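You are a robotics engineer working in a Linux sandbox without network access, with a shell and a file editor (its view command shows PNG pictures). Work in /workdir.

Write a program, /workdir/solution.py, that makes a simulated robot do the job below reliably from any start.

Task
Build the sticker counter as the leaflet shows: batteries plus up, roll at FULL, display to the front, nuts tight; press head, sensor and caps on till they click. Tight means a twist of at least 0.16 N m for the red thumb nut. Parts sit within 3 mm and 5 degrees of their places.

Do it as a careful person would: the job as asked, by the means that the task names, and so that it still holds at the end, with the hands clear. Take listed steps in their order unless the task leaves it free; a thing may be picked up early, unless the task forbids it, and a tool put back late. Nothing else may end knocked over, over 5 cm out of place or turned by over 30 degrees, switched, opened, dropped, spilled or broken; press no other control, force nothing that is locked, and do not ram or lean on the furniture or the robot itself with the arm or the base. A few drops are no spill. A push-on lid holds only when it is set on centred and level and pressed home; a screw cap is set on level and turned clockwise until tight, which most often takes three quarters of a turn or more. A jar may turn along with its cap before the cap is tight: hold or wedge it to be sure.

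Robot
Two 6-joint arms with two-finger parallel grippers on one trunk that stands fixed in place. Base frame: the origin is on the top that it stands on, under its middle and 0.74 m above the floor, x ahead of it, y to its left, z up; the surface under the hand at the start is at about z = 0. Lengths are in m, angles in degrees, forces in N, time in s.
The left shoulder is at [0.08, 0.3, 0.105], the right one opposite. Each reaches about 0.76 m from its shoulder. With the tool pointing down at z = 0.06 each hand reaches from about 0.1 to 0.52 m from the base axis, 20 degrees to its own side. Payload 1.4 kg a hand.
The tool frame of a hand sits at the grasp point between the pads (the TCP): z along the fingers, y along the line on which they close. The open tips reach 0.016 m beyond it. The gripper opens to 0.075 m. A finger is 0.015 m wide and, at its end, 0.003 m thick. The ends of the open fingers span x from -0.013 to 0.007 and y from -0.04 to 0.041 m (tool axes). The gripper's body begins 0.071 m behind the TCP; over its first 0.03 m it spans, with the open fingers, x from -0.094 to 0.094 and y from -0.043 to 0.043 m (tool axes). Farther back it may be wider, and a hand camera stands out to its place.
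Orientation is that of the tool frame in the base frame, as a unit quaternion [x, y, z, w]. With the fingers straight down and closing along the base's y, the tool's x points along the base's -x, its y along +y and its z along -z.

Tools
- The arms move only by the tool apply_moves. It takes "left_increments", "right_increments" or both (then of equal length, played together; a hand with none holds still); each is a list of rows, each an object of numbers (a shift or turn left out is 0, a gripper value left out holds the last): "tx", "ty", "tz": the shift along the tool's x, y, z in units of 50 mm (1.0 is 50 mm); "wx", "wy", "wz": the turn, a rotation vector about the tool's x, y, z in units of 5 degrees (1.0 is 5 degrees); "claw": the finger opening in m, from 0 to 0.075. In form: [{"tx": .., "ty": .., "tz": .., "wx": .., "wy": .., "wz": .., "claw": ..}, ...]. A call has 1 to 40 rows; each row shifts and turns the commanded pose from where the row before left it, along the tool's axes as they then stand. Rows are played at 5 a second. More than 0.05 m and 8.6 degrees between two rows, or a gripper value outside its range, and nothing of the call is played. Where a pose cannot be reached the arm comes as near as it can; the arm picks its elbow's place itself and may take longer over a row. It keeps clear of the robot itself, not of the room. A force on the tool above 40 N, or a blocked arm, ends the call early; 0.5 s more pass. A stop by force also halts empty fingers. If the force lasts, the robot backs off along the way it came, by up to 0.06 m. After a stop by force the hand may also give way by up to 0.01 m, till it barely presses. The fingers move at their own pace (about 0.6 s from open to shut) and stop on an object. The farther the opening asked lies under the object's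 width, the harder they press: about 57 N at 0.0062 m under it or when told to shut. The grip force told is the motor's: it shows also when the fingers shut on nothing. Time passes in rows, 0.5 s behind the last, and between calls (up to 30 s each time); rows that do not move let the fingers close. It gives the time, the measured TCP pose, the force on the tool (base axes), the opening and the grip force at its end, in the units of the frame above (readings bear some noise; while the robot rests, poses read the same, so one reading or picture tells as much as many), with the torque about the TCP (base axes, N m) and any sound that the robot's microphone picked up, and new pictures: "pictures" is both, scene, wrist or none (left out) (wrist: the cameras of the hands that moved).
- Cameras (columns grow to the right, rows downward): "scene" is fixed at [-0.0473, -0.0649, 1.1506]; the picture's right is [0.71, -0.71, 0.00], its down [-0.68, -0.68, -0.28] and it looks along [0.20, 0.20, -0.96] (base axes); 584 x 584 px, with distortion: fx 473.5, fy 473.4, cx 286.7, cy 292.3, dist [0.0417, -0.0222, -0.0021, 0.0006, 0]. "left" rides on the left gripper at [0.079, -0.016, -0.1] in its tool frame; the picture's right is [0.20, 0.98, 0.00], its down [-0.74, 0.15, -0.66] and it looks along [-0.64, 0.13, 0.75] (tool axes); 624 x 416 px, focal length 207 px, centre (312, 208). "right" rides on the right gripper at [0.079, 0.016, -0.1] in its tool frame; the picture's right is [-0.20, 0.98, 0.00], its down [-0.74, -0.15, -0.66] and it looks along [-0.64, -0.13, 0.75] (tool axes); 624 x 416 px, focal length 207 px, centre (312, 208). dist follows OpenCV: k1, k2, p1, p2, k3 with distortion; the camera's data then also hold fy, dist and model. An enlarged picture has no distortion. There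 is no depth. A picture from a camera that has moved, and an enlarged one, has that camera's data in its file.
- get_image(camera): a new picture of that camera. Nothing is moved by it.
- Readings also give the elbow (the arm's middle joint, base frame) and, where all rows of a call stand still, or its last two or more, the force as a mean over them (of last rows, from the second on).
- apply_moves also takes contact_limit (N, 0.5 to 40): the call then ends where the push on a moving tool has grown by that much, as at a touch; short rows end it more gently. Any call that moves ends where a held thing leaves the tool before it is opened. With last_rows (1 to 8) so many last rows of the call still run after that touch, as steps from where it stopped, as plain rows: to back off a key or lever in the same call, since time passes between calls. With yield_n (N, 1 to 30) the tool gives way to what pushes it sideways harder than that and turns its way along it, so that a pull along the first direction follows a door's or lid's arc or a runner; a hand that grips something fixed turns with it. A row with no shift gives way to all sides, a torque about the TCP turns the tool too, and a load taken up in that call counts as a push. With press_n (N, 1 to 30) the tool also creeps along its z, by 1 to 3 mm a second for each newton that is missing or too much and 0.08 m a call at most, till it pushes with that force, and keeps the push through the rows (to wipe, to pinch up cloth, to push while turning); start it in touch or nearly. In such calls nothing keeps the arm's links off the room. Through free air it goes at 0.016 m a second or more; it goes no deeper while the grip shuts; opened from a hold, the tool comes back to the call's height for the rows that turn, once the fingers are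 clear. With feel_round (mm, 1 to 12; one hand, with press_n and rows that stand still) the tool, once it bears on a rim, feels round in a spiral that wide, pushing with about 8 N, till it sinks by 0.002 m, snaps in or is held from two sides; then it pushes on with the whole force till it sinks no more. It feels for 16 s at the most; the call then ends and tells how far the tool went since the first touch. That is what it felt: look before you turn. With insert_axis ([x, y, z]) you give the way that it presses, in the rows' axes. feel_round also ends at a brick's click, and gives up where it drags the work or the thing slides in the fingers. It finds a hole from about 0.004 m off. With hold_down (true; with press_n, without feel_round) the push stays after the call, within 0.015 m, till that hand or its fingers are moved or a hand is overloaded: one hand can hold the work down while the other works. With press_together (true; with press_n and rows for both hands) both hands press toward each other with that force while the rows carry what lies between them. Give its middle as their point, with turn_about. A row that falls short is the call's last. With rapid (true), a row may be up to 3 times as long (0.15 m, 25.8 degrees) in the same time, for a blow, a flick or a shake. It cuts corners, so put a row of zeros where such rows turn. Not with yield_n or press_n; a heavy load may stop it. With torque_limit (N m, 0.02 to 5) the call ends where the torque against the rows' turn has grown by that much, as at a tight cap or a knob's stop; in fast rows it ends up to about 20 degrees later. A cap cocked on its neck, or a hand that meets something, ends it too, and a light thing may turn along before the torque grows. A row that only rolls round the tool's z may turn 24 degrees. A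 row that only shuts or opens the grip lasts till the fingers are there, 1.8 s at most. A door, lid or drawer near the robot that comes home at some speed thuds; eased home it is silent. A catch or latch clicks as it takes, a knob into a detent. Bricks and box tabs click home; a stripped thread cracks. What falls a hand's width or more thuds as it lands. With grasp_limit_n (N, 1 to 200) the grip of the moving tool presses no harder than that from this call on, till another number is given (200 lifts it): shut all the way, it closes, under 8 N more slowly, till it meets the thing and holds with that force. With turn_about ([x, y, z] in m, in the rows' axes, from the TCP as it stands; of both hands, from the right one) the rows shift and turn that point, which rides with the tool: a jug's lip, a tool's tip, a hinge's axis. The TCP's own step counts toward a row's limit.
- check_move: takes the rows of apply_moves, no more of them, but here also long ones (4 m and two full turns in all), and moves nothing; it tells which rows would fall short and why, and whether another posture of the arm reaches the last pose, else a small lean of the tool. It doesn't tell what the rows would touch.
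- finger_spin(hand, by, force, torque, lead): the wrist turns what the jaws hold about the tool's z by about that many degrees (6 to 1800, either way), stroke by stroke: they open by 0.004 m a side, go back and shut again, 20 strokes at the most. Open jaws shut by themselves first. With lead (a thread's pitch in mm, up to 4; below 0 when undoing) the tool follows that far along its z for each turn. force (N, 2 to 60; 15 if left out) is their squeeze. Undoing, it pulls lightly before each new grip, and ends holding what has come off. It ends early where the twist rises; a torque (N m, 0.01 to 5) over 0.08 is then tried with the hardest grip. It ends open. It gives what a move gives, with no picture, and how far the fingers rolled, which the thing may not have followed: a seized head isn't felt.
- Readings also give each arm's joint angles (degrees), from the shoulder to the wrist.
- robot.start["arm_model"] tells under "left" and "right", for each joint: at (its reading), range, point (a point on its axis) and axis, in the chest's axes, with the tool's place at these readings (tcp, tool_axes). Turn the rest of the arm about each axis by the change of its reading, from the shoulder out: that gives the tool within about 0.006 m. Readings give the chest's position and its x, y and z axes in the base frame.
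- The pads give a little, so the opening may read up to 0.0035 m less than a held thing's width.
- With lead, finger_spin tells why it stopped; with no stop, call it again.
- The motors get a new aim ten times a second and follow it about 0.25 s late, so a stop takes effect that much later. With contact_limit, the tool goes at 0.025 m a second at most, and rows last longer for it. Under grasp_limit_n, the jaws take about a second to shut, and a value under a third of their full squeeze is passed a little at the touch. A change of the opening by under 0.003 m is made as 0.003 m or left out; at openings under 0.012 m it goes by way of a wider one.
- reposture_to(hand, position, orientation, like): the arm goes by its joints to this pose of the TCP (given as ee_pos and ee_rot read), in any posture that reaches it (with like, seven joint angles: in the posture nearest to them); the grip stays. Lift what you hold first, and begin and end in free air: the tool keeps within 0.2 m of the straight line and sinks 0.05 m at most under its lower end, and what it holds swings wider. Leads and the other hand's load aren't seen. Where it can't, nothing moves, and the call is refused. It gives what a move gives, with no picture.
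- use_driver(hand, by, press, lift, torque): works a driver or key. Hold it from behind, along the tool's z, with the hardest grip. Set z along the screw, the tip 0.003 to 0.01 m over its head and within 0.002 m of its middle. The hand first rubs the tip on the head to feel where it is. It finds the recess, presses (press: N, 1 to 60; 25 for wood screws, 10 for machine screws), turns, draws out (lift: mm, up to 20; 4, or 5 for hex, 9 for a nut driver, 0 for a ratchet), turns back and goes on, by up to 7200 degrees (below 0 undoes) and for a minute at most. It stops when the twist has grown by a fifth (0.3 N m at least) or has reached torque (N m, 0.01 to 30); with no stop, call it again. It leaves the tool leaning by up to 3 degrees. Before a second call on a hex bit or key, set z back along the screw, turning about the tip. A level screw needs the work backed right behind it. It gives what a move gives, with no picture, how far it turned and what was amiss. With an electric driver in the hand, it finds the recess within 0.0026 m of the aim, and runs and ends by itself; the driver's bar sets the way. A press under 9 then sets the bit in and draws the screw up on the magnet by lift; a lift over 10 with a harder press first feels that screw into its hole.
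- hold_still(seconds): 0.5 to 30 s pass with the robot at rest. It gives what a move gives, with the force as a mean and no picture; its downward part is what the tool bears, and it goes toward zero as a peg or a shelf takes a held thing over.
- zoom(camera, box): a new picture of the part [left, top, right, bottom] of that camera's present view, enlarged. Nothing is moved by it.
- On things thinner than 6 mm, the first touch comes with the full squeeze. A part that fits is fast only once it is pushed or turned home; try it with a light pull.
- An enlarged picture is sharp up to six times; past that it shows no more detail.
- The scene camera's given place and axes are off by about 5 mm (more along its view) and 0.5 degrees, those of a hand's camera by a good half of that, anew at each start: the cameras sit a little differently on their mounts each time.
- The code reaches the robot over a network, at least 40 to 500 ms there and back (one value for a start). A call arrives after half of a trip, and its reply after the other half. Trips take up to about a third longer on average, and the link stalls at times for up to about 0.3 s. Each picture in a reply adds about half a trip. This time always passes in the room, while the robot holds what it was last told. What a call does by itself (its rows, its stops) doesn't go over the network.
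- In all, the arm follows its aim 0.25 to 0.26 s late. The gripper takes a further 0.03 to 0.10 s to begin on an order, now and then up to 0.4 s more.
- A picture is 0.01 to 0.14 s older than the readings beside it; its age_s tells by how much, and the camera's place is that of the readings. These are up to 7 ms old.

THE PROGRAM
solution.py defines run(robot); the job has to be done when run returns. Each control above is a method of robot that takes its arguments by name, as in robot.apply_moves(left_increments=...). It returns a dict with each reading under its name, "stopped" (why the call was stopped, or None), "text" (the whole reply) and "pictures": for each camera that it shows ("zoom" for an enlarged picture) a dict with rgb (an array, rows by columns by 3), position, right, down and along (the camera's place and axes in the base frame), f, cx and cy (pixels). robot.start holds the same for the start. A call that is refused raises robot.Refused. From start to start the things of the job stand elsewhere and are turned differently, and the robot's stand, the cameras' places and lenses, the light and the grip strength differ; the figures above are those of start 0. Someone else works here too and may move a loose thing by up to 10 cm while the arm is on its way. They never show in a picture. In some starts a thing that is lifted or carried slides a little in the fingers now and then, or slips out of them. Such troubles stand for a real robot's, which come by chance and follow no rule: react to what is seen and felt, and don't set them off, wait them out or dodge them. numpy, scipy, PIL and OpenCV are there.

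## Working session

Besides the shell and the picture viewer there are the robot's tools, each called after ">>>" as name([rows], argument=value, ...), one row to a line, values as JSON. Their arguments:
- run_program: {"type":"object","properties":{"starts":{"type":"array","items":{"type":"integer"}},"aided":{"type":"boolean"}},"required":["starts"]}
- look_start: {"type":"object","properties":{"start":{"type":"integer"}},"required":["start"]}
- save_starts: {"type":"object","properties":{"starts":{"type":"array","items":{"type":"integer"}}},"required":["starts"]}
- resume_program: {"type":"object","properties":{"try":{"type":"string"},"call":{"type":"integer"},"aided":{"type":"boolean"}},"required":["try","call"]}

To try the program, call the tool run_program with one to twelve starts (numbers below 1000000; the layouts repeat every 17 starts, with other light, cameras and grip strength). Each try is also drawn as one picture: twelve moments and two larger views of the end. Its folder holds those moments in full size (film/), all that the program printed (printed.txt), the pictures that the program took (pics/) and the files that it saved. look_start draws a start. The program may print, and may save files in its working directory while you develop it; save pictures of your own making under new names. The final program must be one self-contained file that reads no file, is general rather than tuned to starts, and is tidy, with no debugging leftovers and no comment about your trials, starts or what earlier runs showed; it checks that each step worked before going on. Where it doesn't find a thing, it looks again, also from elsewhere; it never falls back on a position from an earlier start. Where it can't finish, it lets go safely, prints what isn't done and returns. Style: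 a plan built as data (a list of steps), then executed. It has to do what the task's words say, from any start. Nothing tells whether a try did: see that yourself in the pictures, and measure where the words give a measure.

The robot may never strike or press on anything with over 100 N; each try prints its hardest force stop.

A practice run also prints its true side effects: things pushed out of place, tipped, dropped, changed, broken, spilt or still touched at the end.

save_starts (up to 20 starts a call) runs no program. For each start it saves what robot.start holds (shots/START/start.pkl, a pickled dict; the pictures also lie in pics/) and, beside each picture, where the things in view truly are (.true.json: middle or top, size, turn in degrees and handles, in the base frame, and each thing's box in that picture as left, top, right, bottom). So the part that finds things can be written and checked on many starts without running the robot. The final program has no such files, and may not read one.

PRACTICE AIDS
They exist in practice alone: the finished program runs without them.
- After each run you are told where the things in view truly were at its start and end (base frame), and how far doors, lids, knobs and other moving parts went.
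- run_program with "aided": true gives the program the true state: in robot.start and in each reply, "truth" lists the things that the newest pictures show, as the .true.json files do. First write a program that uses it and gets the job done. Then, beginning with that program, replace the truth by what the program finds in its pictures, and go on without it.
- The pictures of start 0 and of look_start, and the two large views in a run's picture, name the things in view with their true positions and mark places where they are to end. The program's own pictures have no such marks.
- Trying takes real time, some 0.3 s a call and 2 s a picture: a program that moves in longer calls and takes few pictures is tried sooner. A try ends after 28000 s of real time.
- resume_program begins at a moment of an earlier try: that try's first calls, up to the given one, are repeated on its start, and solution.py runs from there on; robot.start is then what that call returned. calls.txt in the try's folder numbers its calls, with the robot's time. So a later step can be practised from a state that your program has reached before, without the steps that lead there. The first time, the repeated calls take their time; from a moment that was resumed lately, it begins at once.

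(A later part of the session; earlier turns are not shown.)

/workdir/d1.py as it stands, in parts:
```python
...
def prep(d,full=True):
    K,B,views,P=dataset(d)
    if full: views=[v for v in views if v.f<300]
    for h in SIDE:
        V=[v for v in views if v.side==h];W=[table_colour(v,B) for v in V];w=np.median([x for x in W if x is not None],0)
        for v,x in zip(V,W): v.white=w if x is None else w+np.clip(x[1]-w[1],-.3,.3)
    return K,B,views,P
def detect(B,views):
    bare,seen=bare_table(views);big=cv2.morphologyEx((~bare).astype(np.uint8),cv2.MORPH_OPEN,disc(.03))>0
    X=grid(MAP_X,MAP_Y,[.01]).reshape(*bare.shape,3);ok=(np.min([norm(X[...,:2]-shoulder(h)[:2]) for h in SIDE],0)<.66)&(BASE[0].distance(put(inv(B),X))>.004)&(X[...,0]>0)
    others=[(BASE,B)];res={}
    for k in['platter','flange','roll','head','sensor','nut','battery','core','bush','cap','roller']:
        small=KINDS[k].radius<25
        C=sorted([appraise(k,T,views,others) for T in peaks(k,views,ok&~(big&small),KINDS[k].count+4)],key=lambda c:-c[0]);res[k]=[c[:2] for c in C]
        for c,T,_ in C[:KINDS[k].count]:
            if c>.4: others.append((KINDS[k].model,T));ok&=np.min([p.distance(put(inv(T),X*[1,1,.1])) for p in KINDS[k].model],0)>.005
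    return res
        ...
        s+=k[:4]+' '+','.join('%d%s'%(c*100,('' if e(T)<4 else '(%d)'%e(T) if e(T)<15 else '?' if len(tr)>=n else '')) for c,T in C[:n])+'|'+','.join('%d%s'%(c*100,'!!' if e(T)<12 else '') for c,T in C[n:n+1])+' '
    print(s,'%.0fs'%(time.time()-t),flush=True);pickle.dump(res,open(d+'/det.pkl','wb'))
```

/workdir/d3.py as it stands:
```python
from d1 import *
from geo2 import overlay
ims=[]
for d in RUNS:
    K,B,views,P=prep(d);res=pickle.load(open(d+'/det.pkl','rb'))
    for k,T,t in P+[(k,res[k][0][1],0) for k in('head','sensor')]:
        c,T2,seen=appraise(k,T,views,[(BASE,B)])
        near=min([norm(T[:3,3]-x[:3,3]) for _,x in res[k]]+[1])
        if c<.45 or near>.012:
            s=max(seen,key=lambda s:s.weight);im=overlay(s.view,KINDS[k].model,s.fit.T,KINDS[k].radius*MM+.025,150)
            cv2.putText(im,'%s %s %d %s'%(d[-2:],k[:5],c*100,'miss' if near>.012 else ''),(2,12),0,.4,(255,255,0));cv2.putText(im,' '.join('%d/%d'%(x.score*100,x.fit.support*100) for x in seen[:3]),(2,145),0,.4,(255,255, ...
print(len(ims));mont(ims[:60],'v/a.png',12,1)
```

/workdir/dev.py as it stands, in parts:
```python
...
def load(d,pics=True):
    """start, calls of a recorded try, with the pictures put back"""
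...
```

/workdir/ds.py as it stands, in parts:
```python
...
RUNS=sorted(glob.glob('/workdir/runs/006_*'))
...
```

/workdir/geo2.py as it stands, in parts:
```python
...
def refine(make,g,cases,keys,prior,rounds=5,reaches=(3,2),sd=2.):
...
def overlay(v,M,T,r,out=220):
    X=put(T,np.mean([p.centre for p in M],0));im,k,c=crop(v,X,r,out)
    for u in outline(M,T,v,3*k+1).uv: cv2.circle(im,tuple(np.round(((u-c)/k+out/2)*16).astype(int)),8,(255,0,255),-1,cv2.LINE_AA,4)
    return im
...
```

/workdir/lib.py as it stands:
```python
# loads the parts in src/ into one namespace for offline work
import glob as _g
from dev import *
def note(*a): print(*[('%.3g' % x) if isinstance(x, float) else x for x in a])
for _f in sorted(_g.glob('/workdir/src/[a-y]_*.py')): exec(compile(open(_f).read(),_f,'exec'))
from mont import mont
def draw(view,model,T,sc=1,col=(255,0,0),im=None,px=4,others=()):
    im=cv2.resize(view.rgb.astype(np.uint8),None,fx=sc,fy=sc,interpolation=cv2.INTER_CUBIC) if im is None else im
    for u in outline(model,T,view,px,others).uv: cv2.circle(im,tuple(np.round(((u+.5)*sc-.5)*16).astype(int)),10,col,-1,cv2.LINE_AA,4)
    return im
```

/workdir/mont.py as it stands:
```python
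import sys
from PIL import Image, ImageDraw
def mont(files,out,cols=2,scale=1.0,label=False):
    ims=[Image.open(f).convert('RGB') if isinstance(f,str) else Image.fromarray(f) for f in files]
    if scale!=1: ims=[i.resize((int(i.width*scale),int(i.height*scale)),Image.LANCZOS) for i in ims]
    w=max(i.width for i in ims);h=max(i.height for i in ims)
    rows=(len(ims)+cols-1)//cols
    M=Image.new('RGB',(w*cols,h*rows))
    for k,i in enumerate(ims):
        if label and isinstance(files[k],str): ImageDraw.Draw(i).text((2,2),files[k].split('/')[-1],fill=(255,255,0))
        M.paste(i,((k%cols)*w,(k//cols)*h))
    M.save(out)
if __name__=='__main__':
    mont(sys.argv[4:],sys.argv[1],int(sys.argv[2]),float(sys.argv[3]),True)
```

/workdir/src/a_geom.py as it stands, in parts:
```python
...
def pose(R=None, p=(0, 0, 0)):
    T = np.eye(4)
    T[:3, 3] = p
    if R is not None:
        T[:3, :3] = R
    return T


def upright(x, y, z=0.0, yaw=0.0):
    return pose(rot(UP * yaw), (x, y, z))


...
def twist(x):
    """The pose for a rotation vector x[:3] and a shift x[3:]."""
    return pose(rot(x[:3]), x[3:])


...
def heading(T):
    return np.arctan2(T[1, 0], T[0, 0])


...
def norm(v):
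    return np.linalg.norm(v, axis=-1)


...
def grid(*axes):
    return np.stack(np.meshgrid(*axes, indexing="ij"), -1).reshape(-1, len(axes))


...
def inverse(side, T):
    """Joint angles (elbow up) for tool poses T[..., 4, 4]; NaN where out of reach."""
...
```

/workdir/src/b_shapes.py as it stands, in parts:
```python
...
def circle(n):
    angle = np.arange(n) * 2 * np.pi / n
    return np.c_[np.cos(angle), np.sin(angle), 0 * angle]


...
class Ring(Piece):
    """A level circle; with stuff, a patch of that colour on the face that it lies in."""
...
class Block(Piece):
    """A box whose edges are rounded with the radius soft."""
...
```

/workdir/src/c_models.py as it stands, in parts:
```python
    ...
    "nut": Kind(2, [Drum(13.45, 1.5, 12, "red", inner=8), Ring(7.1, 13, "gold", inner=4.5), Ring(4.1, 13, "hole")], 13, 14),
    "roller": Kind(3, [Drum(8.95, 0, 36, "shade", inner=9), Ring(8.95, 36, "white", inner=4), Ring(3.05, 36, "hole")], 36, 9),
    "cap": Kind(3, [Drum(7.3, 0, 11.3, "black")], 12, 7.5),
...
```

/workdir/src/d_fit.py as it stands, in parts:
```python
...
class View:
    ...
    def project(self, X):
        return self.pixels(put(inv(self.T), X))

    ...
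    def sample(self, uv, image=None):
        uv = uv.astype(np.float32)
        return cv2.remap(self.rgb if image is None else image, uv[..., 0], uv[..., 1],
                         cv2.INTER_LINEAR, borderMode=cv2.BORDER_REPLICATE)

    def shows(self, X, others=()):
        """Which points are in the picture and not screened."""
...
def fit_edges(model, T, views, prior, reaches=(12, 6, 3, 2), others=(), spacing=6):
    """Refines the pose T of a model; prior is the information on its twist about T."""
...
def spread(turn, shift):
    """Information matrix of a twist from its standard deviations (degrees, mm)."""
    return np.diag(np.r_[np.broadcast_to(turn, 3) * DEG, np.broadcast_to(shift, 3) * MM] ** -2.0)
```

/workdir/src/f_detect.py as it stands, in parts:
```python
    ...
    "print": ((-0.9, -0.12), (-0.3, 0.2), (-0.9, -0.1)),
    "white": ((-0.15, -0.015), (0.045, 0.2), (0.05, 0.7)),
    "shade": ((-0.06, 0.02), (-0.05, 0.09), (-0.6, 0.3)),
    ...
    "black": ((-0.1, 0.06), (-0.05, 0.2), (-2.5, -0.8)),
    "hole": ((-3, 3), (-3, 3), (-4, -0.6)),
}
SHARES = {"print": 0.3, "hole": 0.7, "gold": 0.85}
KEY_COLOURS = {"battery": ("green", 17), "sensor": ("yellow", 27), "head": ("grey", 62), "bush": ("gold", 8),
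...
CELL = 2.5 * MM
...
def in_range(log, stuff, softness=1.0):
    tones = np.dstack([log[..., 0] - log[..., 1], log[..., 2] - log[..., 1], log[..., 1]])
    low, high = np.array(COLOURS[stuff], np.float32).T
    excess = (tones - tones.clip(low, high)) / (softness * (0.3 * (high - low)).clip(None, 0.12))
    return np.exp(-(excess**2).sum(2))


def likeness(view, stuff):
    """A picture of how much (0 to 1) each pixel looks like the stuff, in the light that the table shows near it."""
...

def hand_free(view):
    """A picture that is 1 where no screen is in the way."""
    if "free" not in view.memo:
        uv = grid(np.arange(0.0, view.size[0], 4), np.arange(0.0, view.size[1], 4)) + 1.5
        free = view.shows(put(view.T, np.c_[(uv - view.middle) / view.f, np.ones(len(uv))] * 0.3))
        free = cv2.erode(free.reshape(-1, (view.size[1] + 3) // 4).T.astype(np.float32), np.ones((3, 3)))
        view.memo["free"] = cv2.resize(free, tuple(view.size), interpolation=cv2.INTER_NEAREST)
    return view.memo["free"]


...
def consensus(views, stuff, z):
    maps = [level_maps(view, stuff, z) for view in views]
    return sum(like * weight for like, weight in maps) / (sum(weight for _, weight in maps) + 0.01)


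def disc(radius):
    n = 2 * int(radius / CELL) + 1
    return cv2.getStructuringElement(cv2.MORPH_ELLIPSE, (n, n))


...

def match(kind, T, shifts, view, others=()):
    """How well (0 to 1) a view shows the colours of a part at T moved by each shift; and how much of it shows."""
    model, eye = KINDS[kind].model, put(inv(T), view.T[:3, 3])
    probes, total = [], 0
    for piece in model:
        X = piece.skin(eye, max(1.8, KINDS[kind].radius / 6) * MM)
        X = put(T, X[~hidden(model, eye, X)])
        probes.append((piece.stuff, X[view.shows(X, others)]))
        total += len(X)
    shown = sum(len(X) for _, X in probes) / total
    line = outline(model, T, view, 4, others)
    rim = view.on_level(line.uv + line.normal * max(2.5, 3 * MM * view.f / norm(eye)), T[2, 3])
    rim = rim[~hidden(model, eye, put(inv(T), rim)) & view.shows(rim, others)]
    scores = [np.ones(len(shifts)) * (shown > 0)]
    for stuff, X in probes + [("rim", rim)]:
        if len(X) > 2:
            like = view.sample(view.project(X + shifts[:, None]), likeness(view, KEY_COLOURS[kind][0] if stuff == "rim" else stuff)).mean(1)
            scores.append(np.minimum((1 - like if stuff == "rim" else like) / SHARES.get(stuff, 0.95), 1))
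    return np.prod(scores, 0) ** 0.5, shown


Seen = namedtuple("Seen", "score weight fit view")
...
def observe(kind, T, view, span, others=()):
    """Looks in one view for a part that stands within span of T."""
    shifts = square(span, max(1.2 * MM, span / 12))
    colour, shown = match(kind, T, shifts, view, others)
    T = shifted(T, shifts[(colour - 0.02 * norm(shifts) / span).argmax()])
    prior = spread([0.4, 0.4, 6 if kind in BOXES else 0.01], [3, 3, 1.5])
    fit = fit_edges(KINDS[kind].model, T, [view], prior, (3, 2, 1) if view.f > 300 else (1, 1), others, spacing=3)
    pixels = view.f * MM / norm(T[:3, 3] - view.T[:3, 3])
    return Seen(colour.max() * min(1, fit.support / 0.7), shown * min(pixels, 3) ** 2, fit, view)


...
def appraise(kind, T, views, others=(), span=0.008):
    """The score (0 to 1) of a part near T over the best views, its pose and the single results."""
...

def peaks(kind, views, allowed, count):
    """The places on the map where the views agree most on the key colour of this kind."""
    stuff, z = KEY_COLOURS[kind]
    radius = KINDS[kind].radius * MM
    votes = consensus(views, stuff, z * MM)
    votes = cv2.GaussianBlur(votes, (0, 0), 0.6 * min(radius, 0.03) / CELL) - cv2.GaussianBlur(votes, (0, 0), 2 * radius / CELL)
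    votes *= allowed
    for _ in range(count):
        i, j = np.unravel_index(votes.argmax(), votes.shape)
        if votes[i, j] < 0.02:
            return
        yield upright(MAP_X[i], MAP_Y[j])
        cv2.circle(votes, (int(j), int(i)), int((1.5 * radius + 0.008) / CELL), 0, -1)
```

View /workdir/v/a.png

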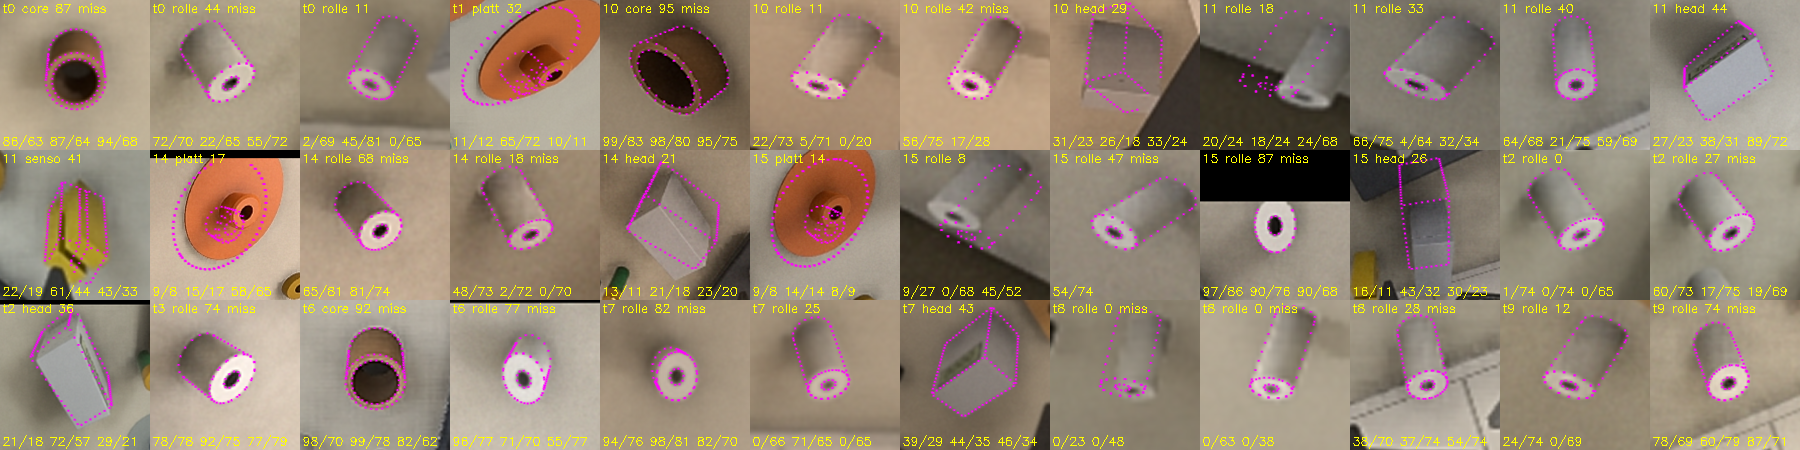

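```bash
cd /workdir && python3 - <<'E'
s=open('src/f_detect.py').read()
s=s.replace('''    "hole": ((-3, 3), (-3, 3), (-4, -0.6)),''','''    "hole": ((-3, 3), (-3, 3), (-4, -0.85)),
    "bore": ((-0.15, 0.1), (-0.1, 0.15), (-4, -0.1)),''').replace('"hole": 0.7,','"hole": 0.7, "bore": 0.6, "white": 0.85,')
s=s.replace('''    return np.prod(scores, 0) ** 0.5, shown
''','''    if len(line.X) > 2:
        slope = view.sample(view.project(put(T, line.X) + shifts[:, None]), slopes(view)).reshape(len(shifts), -1, 3, 2)
        scores.append(0.25 + 0.75 * np.tanh(norm((slope * line.normal[:, None]).sum(-1)) / 0.06).mean(1))
    return np.prod(scores, 0) ** 0.5, shown
''')
s=s.replace('''def hand_free''','''def slopes(view):
    """The gradients of the three log colours."""
    if "slopes" not in view.memo:
        blur = max(1, view.f / 400)
        log = cv2.GaussianBlur(np.log(view.rgb + 20), (0, 0), blur) * blur / 8
        view.memo["slopes"] = np.stack([cv2.Sobel(log, -1, 1, 0), cv2.Sobel(log, -1, 0, 1)], -1).reshape(*log.shape[:2], 6)
    return view.memo["slopes"]


def hand_free''')
s=s.replace("return Seen(colour.max() * min(1, fit.support / 0.7)","return Seen(colour.max() * min(1, fit.support / 0.65)")
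s=s.replace('''def match(kind''','''def fixtures(bare):
    """A map of what is broad and long: walls, the leaflet, racks and the like."""
    _, labels, boxes, _ = cv2.connectedComponentsWithStats(cv2.morphologyEx(np.uint8(~bare), cv2.MORPH_OPEN, disc(0.016)))
    return (labels > 0) & (boxes[:, 2:4].max(1) * CELL > 0.15)[labels]


def match(kind''')
s=s.replace("def peaks(kind, views, allowed, count):","def peaks(kind, views, chance, count):").replace("votes *= allowed","votes *= chance").replace("votes[i, j] < 0.02","votes[i, j] < 0.01")
open('src/f_detect.py','w').write(s)
s=open('src/c_models.py').read()
s=s.replace('Ring(3.05, 36, "hole")','Ring(3.05, 36, "bore")');open('src/c_models.py','w').write(s)
s=open('d1.py').read()
s=s.replace("big=cv2.morphologyEx((~bare).astype(np.uint8),cv2.MORPH_OPEN,disc(.03))>0","big=cv2.dilate(np.uint8(fixtures(bare)),disc(.008))>0").replace("ok&~(big&small)","ok*np.where(big&small,.1,1)")
s=s.replace("key=lambda c:-c[0]);res","key=lambda c:-c[0]);C=[c for i,c in enumerate(C) if all(norm(c[1][:3,3]-e[1][:3,3])>.02 for e in C[:i])];res")
open('d1.py','w').write(s)
E
python3 d1.py 0 & python3 d1.py 1; wait; python3 d3.py
```

```text
rt0: plat 75,62|1 flan 94,88|1 roll 81|2 head 68|19 sens 82|8 nut 82,80|9 batt 96,91|0 core 89|10 bush 98,84|42 cap 92,90,89|33 roll 84,64,17?|15  24s
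rt1: plat 78,53|0 flan 95,93|2 roll 89|3 head 73|22 sens 56|9 nut 84,78|8 batt 84,76|0 core 55|11 bush 76,44|35 cap 97,95,95|38 roll 87,86,78|20  25s
t11: plat 92,82|0 flan 93,91|6 roll 92|5 head 67|15 sens 89|10 nut 81,78|13 batt 91(4),89|0 core 59|18 bush 97,97|45 cap 93,92,88|45 roll 78,74(4),73(4)|15  27s
t10: plat 84,79|0 flan 93,80|9 roll 93|6 head 80|31 sens 91|10 nut 82,72|13 batt 94,0?|0 core 81|16 bush 98,97|9 cap 93,92,87|43 roll 86,35,12?|10  28s
t15: plat 92,59|0 flan 92,86|5 roll 93|4 head 69|27 sens 88|16 nut 78,77|13 batt 93,86|0 core 82(5)|12 bush 98,98|1 cap 91,90,90|45 roll 76,23?,18?|18  27s
t14: plat 79,56|1 flan 89,80|1 roll 92|3 head 69|19 sens 94|9 nut 88,83|1 batt 95,82|0 core 53(5)|17 bush 96,90|9 cap 93,89,88|39 roll 91,74,21?|17  27s
rt3: plat 82,48|0 flan 93,90|2 roll 89|3 head 69|17 sens 52|10 nut 84,76|6 batt 94,91|0 core 66|10 bush 97,95|36 cap 94,92,91|37 roll 93,92,17?|16  26s
rt2: plat 89,81|0 flan 95,91|3 roll 80|2 head 66|21 sens 90|10 nut 81,78|3 batt 92,91|3 core 40(4)|12 bush 88,33?|9 cap 91,91,90|30 roll 82,57,18?|15  26s
rt7: plat 85,76|1 flan 94,93|2 roll 93|2 head 46|23 sens 77|14 nut 87,79|0 batt 90,68|0 core 92|11 bush 98,98|40 cap 91,88,87|31 roll 79,78,6|5  26s
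rt6: plat 72,57|0 flan 94,79|1 roll 47|5 head 70|28 sens 74|9 nut 90,83|3 batt 95,90|0 core 84|16 bush 98,71|17 cap 94,92,91|36 roll 85,18,16|16  26s
rt8: plat 93,81|0 flan 91,87|5 roll 87|3 head 70|20 sens 88|11 nut 82,81|0 batt 95,88(5)|0 core 80|21 bush 98,97|3 cap 93,87,83|42 roll 55(4),10?,9?|8  25s
rt9: plat 88,72|0 flan 93,86|6 roll 94(4)|6 head 57|27 sens 85|9 nut 83,74|12 batt 91,91|0 core 91|18 bush 98,97|9 cap 88,87,86|36 roll 88,72,11?|8  26s
14
```

View /workdir/v/a.png

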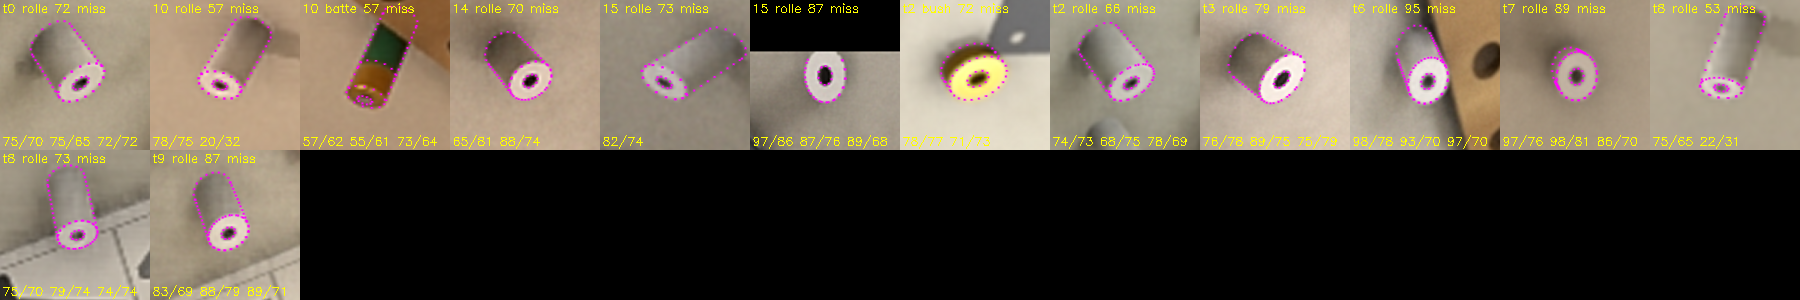

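```bash
cd /workdir && cat > d4.py <<'E'
from d1 import *
ims=[]
for s in(7,15):
    d=f'/workdir/runs/006_start{s}';K,B,views,P=prep(d)
    m=consensus(views,'white',.036);im=np.dstack([m*400]*3).clip(0,255).astype(np.uint8);im=cv2.resize(im,None,fx=1.25,fy=1.25)[::-1,::-1].copy()
    px=lambda p:(int(im.shape[1]-(p[1]-MAP_Y[0])*500),int(im.shape[0]-(p[0]-MAP_X[0])*500))
    for k,T,_ in P:
        if k=='roller': cv2.circle(im,px(T[:3,3]),12,(255,0,255),1)
    ims.append(im)
    ims.append(np.hstack([np.dstack([likeness(v,'white')*255]*3).astype(np.uint8)[::2,::2] for v in (views[5],views[10],views[12])])[:,:900])
mont(ims,'v/a.png',2,1)
E
python3 d4.py
```

```text
(no output)
```

View /workdir/v/a.png

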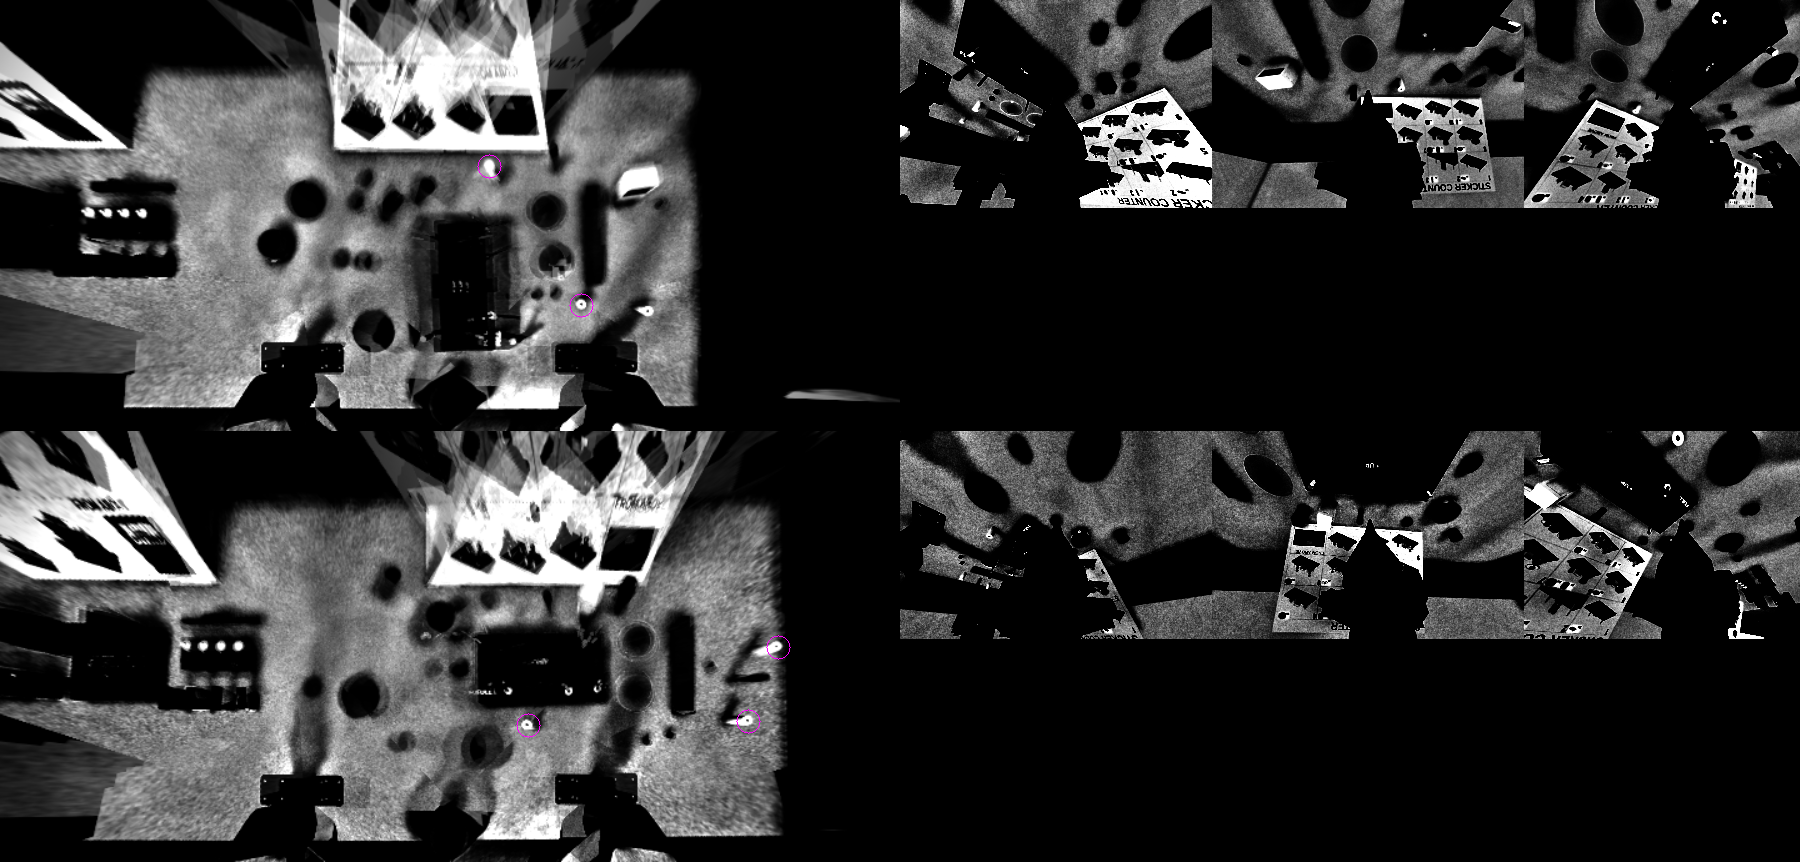

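```bash
cd /workdir && python3 - <<'E'
s=open('src/f_detect.py').read()
s=s.replace('''    excess = (tones - tones.clip(low, high)) / (softness * (0.3 * (high - low)).clip(None, 0.12))
''','''    nearest = tones.clip(low, high)
    excess = (tones - nearest) / (softness * (0.2 * abs(nearest) + np.float32([0.012, 0.012, 0.05])).clip(None, 0.15))
''').replace('((-0.15, -0.015), (0.045, 0.2), (0.05, 0.7))','((-0.15, -0.015), (0.045, 0.2), (0.12, 0.7))')
open('src/f_detect.py','w').write(s)
s=open('d1.py').read()
s=s.replace("KINDS[k].count+4","3*KINDS[k].count+2").replace("np.where(big&small,.1,1)","np.where(big&small,.3,1)")
open('d1.py','w').write(s)
E
python3 d1.py 0 & python3 d1.py 1; wait
```

```text
rt1: plat 81,56|0 flan 94,92|2 roll 89|0 head 70|19 sens 56|9 nut 82,76|4 batt 80,73|0 core 57|12 bush 76,44|36 cap 97,95,93|38 roll 95,94,92|25  28s
rt0: plat 78,62|0 flan 95,88|1 roll 81|0 head 68|19 sens 82|5 nut 80,77|4 batt 93,88|0 core 88|10 bush 97,84|45 cap 92,88,87|40 roll 93,91,60|14  29s
t11: plat 92,83|0 flan 93,91|7 roll 92|2 head 62|35 sens 89|10 nut 80,74|6 batt 88(5),86|0 core 76|18 bush 97,97|50 cap 93,92,88|45 roll 86,84(4),63(4)|16  29s
t10: plat 85,80|0 flan 92,81|9 roll 93|3 head 75|31 sens 91|10 nut 81,69|8 batt 91,0?|0 core 85|17 bush 97,97|17 cap 90,88,81|43 roll 90,76,67|20  30s
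t15: plat 93,63|0 flan 92,84|6 roll 93|3 head 36|32 sens 86|16 nut 76,75|10 batt 90,84|0 core 90(4)|13 bush 98,98|3 cap 90,90,89|50 roll 94,84,80|25  29s
t14: plat 80,52|0 flan 89,79|2 roll 92|0 head 40|18 sens 94|7 nut 85,80|0 batt 91,79|0 core 54(5)|17 bush 96,90|40 cap 90,86,83|51 roll 92,88(4),75|20  28s
rt2: plat 90,83|0 flan 94,90|3 roll 80|0 head 54|17 sens 90|10 nut 79,72|2 batt 89,87|0 core 40(4)|12 bush 89,35?|29 cap 91,90,89|38 roll 89,81,62|16  27s
rt3: plat 84,55|0 flan 94,90|3 roll 89|0 head 53|17 sens 86|10 nut 78,73|4 batt 90,89|0 core 67|9 bush 97,95|32 cap 93,91,90|38 roll 94,94,91|17  28s
rt6: plat 74,60|0 flan 93,78|1 roll 48|0 head 67|24 sens 64|9 nut 88,82|0 batt 92,83|0 core 84|16 bush 98,70|19 cap 94,94,92|37 roll 94,90,24|23  27s
rt7: plat 86,78|1 flan 92,90|3 roll 92|0 head 43|16 sens 77|14 nut 85,77|5 batt 85,57(4)|0 core 91|15 bush 98,98|42 cap 91,89,87|40 roll 92,82,77|9  27s
rt8: plat 93,83|0 flan 91,84|6 roll 87|2 head 71|21 sens 88|11 nut 80,79|0 batt 94,85(5)|0 core 79|22 bush 98,97|44 cap 92,85,78|52 roll 63,56(4),18?|10  27s
rt9: plat 89,74|0 flan 93,86|7 roll 94(4)|3 head 53|31 sens 85|7 nut 82,71|9 batt 89,88|0 core 91|18 bush 97,97|21 cap 87,85,83|37 roll 94,93,82|13  27s
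```

```bash
cd /workdir && cat > geo4.py <<'E'
from d1 import *
from geo2 import refine,overlay
cases={'head':[],'sensor':[]};faces=[]
for d in RUNS:
    K,B,views,P=prep(d,False);res=pickle.load(open(d+'/det.pkl','rb'))
    for k in cases:
        c,T,seen=appraise(k,res[k][0][1],views,[(BASE,B)],.004)
        cases[k]+=[(s.fit.T,s.view) for s in sorted(seen,key=lambda s:-s.score*s.weight)[:3] if s.score>.6 and s.view.f>300]
        if k=='head':
            best=[]
            for sd in(-1,1):
                for v in views:
                    e=put(inv(T),v.T[:3,3]);q=sd*(e[1]-sd*.0155)/norm(e)**2*v.f
                    if q>300 and v.shows(put(T,[[x,sd*.016,z] for x in(-.027,.027) for z in(.03,.06)])).all():
                        f=fit_edges(KINDS[k].model,T,[v],spread([.4,.4,3],[3,3,1.5]),(4,2));X=grid(np.arange(70,-6,-.4),[sd*15.5],np.arange(-35,35,.4))[:,::-1]*MM
                        im=v.sample(v.project(put(f.T,X)).reshape(190,175,2));best.append((q*f.support*(im[20:80,40:130].std()>12),im.astype(np.uint8)))
            if best: faces.append(max(best,key=lambda b:b[0])[1])
    del views
P=spread([.4,.4,3],[3,3,.7])
head=lambda g:[Block(g['a'],g['b'],0,g['h'],'grey')]
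sens=lambda g:[Block(g['a'],(g['b']-g['s'])/2,0,g['h'],'y',y=k*(g['b']+g['s'])/4) for k in(-1,1)]+[Block(g['a']-1,g['s']+2,0,20,'y')]
cases={k:[(upright(*T[:2,3],0,heading(T)),v) for T,v in c] for k,c in cases.items()}
g=refine(head,dict(a=55,b=31,h=62),cases['head'],'abh',P,8,(3,2));refine(sens,dict(a=21.8,b=25.8,s=4.4,h=54),cases['sensor'],'absh',P,8,(3,2))
mont(faces[:9]+[overlay(v,head(g),fit_edges(head(g),T,[v],P,(3,2)).T,.06,190)[:,7:182] for T,v in cases['head'][::2][:9]],'v/a.png',9,1)
E
python3 geo4.py
```

```text
n 19 rms 0.39 sup 0.62 a=54.73(0.13) b=30.66(0.08) h=61.58(0.14)
n 34 rms 0.42 sup 0.73 a=21.39(0.06) b=25.48(0.06) s=4.33(0.05) h=53.24(0.12)
```

View /workdir/v/a.png

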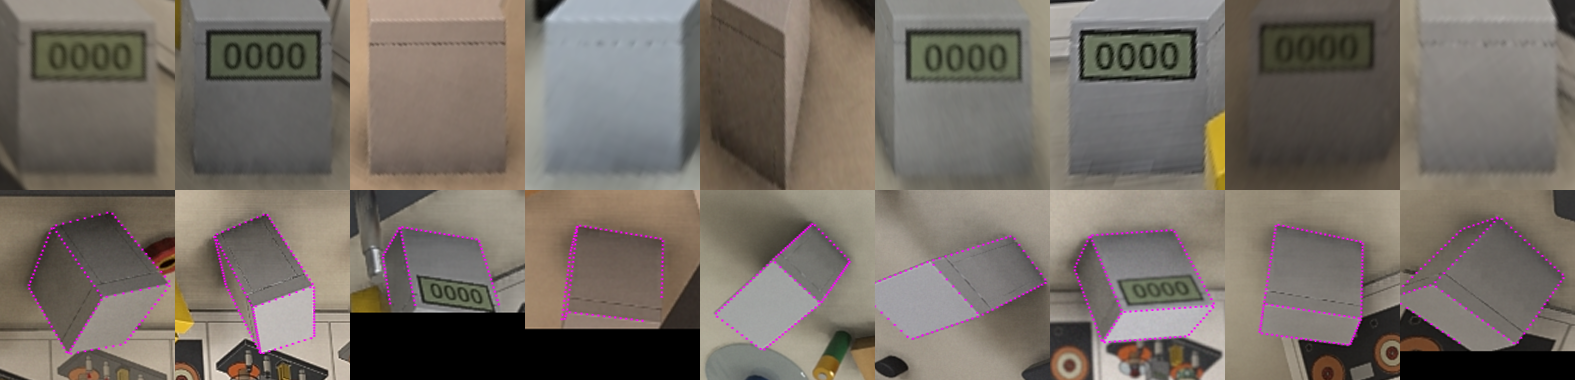

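```bash
cd /workdir && cat > m1.py <<'E'
from lib import *
def rp(r,h): return pose(Rotation.from_quat(r[h+'_ee_rot']).as_matrix(),r[h+'_ee_pos'])
for s in(0,15,9):
    st,log=load(f'runs/006_start{s}',False)
    for h in ['left','right'][:1+(s==0)]:
        T=rp(st,h);prev=inverse(h,T);print(s,h)
        for n,kw,r in log:
            if n=='apply_moves' and h+'_increments' in kw:
                for x in kw[h+'_increments']: T=T@twist(np.r_[[x.get(k,0)*5*DEG for k in('wx','wy','wz')],[x.get(k,0)*.05 for k in('tx','ty','tz')]])
                q=inverse(h,rp(r,h));c=inverse(h,T)
                if abs(q-prev).max()>.001: print('  moved',((q-prev)/DEG).round().astype(int),'cmd-read',((c-q)/DEG).round(2),'mm',((T-rp(r,h))[:3,3]*1000).round(1),'F',r[h+'_ft_force'],r[h+'_moment'])
                prev=q
E
python3 m1.py
```

```text
0 left
  moved [ 0 -6  5 -5  0  0] cmd-read [-0.03  0.1  -0.29 -0.04  0.02 -0.05] mm [ 1.3 -0.2  0.6] F [2.0, -0.6, 0.7] [-0.01, 0.02, 0.03]
  moved [  0 -25  25   5   0   0] cmd-read [ 0.2   0.2   0.18  0.08 -0.12  0.43] mm [-0.8  0.7 -1.2] F [1.3, 0.4, -0.1] [-0.04, -0.03, 0.03]
  moved [ 12  -6   5   1   0 -63] cmd-read [-0.12  0.05 -0.11  0.32  0.   -0.49] mm [-0.5 -0.7  0.4] F [1.2, 0.9, -0.2] [-0.01, -0.03, 0.0]
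  moved [0 0 0 0 0 0] cmd-read [ 0.03  0.12 -0.15  0.24 -0.1  -0.25] mm [-0.1 -0.3  0.4] F [0.3, 0.5, 0.4] [0.0, -0.02, -0.01]
  moved [0 0 0 0 0 0] cmd-read [ 0.19  0.34 -0.32  0.34 -0.05 -0.18] mm [0.2 0.5 0.4] F [1.2, 0.2, 0.4] [-0.02, 0.01, 0.01]
  moved [0 0 0 0 0 0] cmd-read [ 0.21  0.29 -0.27  0.29 -0.15  0.  ] mm [0.1 0.3 0.4] F [0.5, 0.5, -0.5] [0.04, -0.02, -0.01]
  moved [ -8  14 -12  -2   0  46] cmd-read [-0.19  0.01 -0.15 -0.1   0.03  0.21] mm [ 0.9 -0.5  0.4] F [-0.4, 0.3, -0.1] [0.02, 0.0, 0.01]
  moved [ -5  10 -14 -10   4   1] cmd-read [ 0.01 -0.69  1.46 -1.12  0.36  0.36] mm [-1.1  1.4 -2.6] F [-2.0, -0.5, -0.9] [0.02, -0.01, 0.01]
  moved [-20   1   0  -2  -2  10] cmd-read [-0.25 -0.77  1.74 -1.    0.05 -0.08] mm [-3.  -0.3 -3.4] F [-1.2, 0.5, 0.9] [0.01, -0.01, 0.01]
  moved [  2 -15  16  13  -2  22] cmd-read [ 0.33 -0.54  0.82 -0.18 -0.23  0.64] mm [-2.2  1.9 -1.3] F [0.3, 0.1, 0.9] [-0.02, -0.04, -0.04]
  moved [-30  12 -13  -6  -1 -10] cmd-read [ 0.4  -0.18  0.41 -0.54  0.06  0.22] mm [ 2.3  1.1 -0.9] F [-0.4, 1.4, -0.8] [0.0, -0.03, -0.02]
  moved [  6 -22  23   7   1  46] cmd-read [ 0.79 -0.29  0.39  0.11  0.24  0.85] mm [ 1.   4.1 -0.5] F [-0.1, -0.4, 0.6] [-0.03, -0.01, 0.03]
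  moved [ 43  -2   1   1   0 -51] cmd-read [-0.02 -0.15  0.27 -0.24 -0.23 -0.48] mm [-0.1 -1.1 -0.8] F [-0.7, 1.0, 0.1] [0.01, 0.02, -0.01]
0 right
  moved [ 0 -6  4 -4  0  0] cmd-read [ 0.02  0.25 -0.65  0.18 -0.12  0.03] mm [ 1.8 -0.2  1.3] F [2.8, 0.1, 1.1] [-0.03, 0.01, -0.01]
  moved [  0 -25  26   5   0   0] cmd-read [-0.25  0.32 -0.57  0.59 -0.11 -0.13] mm [-0.1 -1.3  1.5] F [-0.3, 0.4, -0.7] [-0.02, -0.02, 0.0]
  moved [-12  -6   5   1   0  63] cmd-read [-0.04  0.18 -0.11  0.24 -0.11  0.24] mm [-0.3 -0.3 -0.1] F [-0.6, 0.3, 0.2] [-0.01, 0.01, -0.01]
  moved [0 0 0 0 0 0] cmd-read [-0.13  0.19 -0.09  0.26  0.05  0.07] mm [-0.5 -0.2 -0.1] F [0.8, -0.4, 0.3] [0.03, -0.02, 0.0]
  moved [0 0 0 0 0 0] cmd-read [-0.29  0.25 -0.11  0.22  0.05  0.08] mm [-0.2 -0.8 -0.2] F [1.1, -0.3, 0.3] [0.0, 0.0, 0.01]
  moved [0 0 0 0 0 0] cmd-read [-0.36 -0.22  0.22 -0.15  0.05 -0.25] mm [-0.5 -1.1 -0.2] F [-1.2, 0.5, -0.5] [0.01, 0.0, -0.01]
  moved [  8  14 -11  -3   0 -46] cmd-read [-0.28  0.41 -0.6   0.05  0.21 -0.57] mm [ 2.3 -1.1  0.7] F [-0.4, 0.2, -0.1] [0.03, 0.0, 0.02]
  moved [  5  10 -14 -10  -4  -1] cmd-read [-0.21 -0.33  1.21 -1.27 -0.1  -0.41] mm [ 0.8 -1.8 -3.4] F [-0.1, -1.1, -0.8] [0.0, 0.0, 0.0]
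  moved [20  1  1 -3  2 -9] cmd-read [-0.23 -0.09  0.   -0.08  0.06 -0.5 ] mm [ 0.8 -1.4  0.5] F [-1.2, 0.2, -0.3] [0.0, -0.01, -0.03]
  moved [ -3 -14  15  13   2 -22] cmd-read [-0.42 -0.76  0.5   0.49  0.01 -0.87] mm [-3.5 -3.6  1.2] F [1.4, 0.8, 0.5] [0.0, -0.01, 0.01]
  moved [ 30  11 -13  -5   1   9] cmd-read [ 0.21  0.55 -0.   -0.65 -0.06  0.39] mm [ 1.2  3.3 -2.8] F [-1.4, -2.3, -1.4] [-0.01, -0.01, 0.02]
  moved [ -7 -22  23   7  -1 -46] cmd-read [ 0.05  0.32 -0.09 -0.01 -0.13  0.08] mm [ 0.6  0.3 -0.5] F [0.5, 0.8, 0.7] [0.01, 0.0, 0.01]
  moved [-42  -2   1   0   0  52] cmd-read [-0.38  0.15  0.2  -0.01  0.    0.08] mm [-0.5 -1.  -1.1] F [0.2, 0.4, 0.5] [-0.04, 0.01, 0.04]
15 left
  moved [ 0 -5  0 -1  0  0] cmd-read [ 0.04 -0.34  0.02 -0.02  0.02 -0.09] mm [-0.2  0.2  1.8] F [2.1, -0.2, 0.4] [-0.01, 0.0, -0.01]
  moved [  0 -26  26   6   0   0] cmd-read [ 0.32  0.23 -0.19  0.07  0.11  0.2 ] mm [0.6 1.6 0. ] F [1.6, 0.4, 0.2] [-0.05, -0.03, 0.01]
  moved [ 11  -6   5   1   0 -63] cmd-read [ 0.27  0.12 -0.08  0.32 -0.05 -0.01] mm [-0.9  0.6  0.1] F [0.9, 0.5, 0.0] [0.0, -0.02, 0.0]
  moved [0 0 0 0 0 0] cmd-read [-0.08  0.12 -0.16  0.19  0.05 -0.2 ] mm [-0.  -0.2  0.3] F [0.0, 0.1, 0.4] [0.0, -0.01, 0.02]
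  moved [0 0 0 0 0 0] cmd-read [ 0.    0.23 -0.27  0.19  0.05 -0.11] mm [0.4 0.2 0.4] F [0.0, -0.1, 0.0] [-0.02, 0.02, 0.02]
  moved [ -8  14 -12  -2   0  46] cmd-read [-0.23  0.15 -0.14  0.    0.11  0.16] mm [ 0.6 -0.5 -0.1] F [-0.2, 0.3, -0.8] [0.0, 0.01, 0.02]
  moved [ -5   9 -13 -11   4   1] cmd-read [ 0.15 -0.17  0.46 -0.66  0.23  0.37] mm [ 1.   1.8 -1. ] F [-1.5, -0.3, -0.6] [-0.01, 0.0, 0.01]
  moved [-20   1   0  -2  -2   9] cmd-read [-0.09 -0.06  0.11 -0.25 -0.09  0.2 ] mm [ 0.3 -0.8 -0.1] F [0.3, -1.2, 0.3] [0.04, -0.02, 0.0]
  moved [  3 -14  15  14  -2  23] cmd-read [-0.16 -0.37  0.09 -0.06 -0.11 -0.08] mm [-0.7 -0.8  0.9] F [0.3, -0.8, -0.1] [0.02, -0.01, 0.0]
  moved [-31  11 -13  -6  -1 -10] cmd-read [ 0.09  0.36 -0.55  0.04 -0.09 -0.1 ] mm [ 1.5 -1.5  0.5] F [-0.4, 0.2, -0.5] [0.03, 0.02, -0.01]
  moved [  7 -22  23   7   0  47] cmd-read [ 0.05  0.01 -0.32  0.29  0.23  0.03] mm [0.5 0.7 1.5] F [0.0, -0.5, 0.2] [-0.03, -0.02, -0.04]
  moved [ 43  -2   1   1   0 -52] cmd-read [ 0.02 -0.05  0.03  0.13 -0.11 -0.44] mm [-0.7 -0.6  0.1] F [0.6, 0.8, 0.5] [0.02, 0.04, -0.04]
9 left
  moved [ 0 -5  1 -1  0  0] cmd-read [ 0.08 -0.1  -0.48  0.12 -0.11  0.06] mm [1.2 0.2 2.5] F [1.7, 0.0, 1.3] [0.02, -0.01, 0.01]
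  moved [  0 -25  25   6   0   0] cmd-read [-0.18  0.27  0.44 -0.48  0.    0.16] mm [ 0.7 -0.5 -2.8] F [0.8, -0.6, 0.4] [-0.01, 0.02, -0.01]
  moved [ 11  -5   5   0   0 -63] cmd-read [-0.06 -0.39  0.25  0.09 -0.1  -0.34] mm [-1.3 -0.9  0.3] F [0.5, 0.1, 0.7] [0.03, 0.0, 0.01]
  moved [0 0 0 0 0 0] cmd-read [ 0.01 -0.41  0.26  0.05 -0.21 -0.26] mm [-1.2 -0.9  0.4] F [0.3, 0.0, 0.7] [-0.03, 0.01, -0.03]
  moved [0 0 0 0 0 0] cmd-read [-0.09 -0.19  0.07  0.07 -0.1  -0.21] mm [-0.5 -0.8  0.4] F [0.0, -1.0, -0.1] [0.0, 0.0, 0.02]
  moved [ -8  14 -12  -2   0  46] cmd-read [ 0.07 -0.17  0.12 -0.29  0.04  0.47] mm [ 0.5  0.8 -0. ] F [-1.5, 0.7, -1.4] [-0.01, 0.0, 0.03]
  moved [ -5   9 -12 -11   4   0] cmd-read [ 0.63 -0.17  0.25 -0.25  0.08  0.83] mm [ 0.   4.6 -0.1] F [1.1, -0.1, 0.9] [0.03, 0.02, 0.03]
  moved [-20   1   0  -1  -2  10] cmd-read [ 0.14 -0.29  0.7  -0.59 -0.15  0.4 ] mm [ 0.   0.8 -1.4] F [0.3, -0.9, -0.1] [0.01, -0.02, 0.02]
  moved [  3 -15  16  14  -2  23] cmd-read [ 0.27 -0.12  0.34 -0.34 -0.11  0.36] mm [ 0.4  0.9 -1.1] F [0.9, -0.7, 0.4] [0.0, 0.04, 0.03]
  moved [-30  12 -14  -6  -1 -10] cmd-read [-0.04 -0.1   0.32 -0.37 -0.08 -0.08] mm [-0.2 -0.6 -0.9] F [0.9, 0.3, -0.9] [0.01, 0.0, 0.03]
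  moved [  7 -22  22   7   0  47] cmd-read [-0.45 -0.52  0.82 -0.2   0.24 -0.39] mm [-2.5  1.  -1.6] F [1.4, -0.4, -0.3] [0.03, 0.01, -0.03]
  moved [ 42  -2   2   1   0 -52] cmd-read [-0.08 -0.27  0.26 -0.32 -0.23 -0.42] mm [ 0.2 -1.2 -0.5] F [-1.0, -0.1, -0.6] [-0.01, 0.01, 0.0]
```

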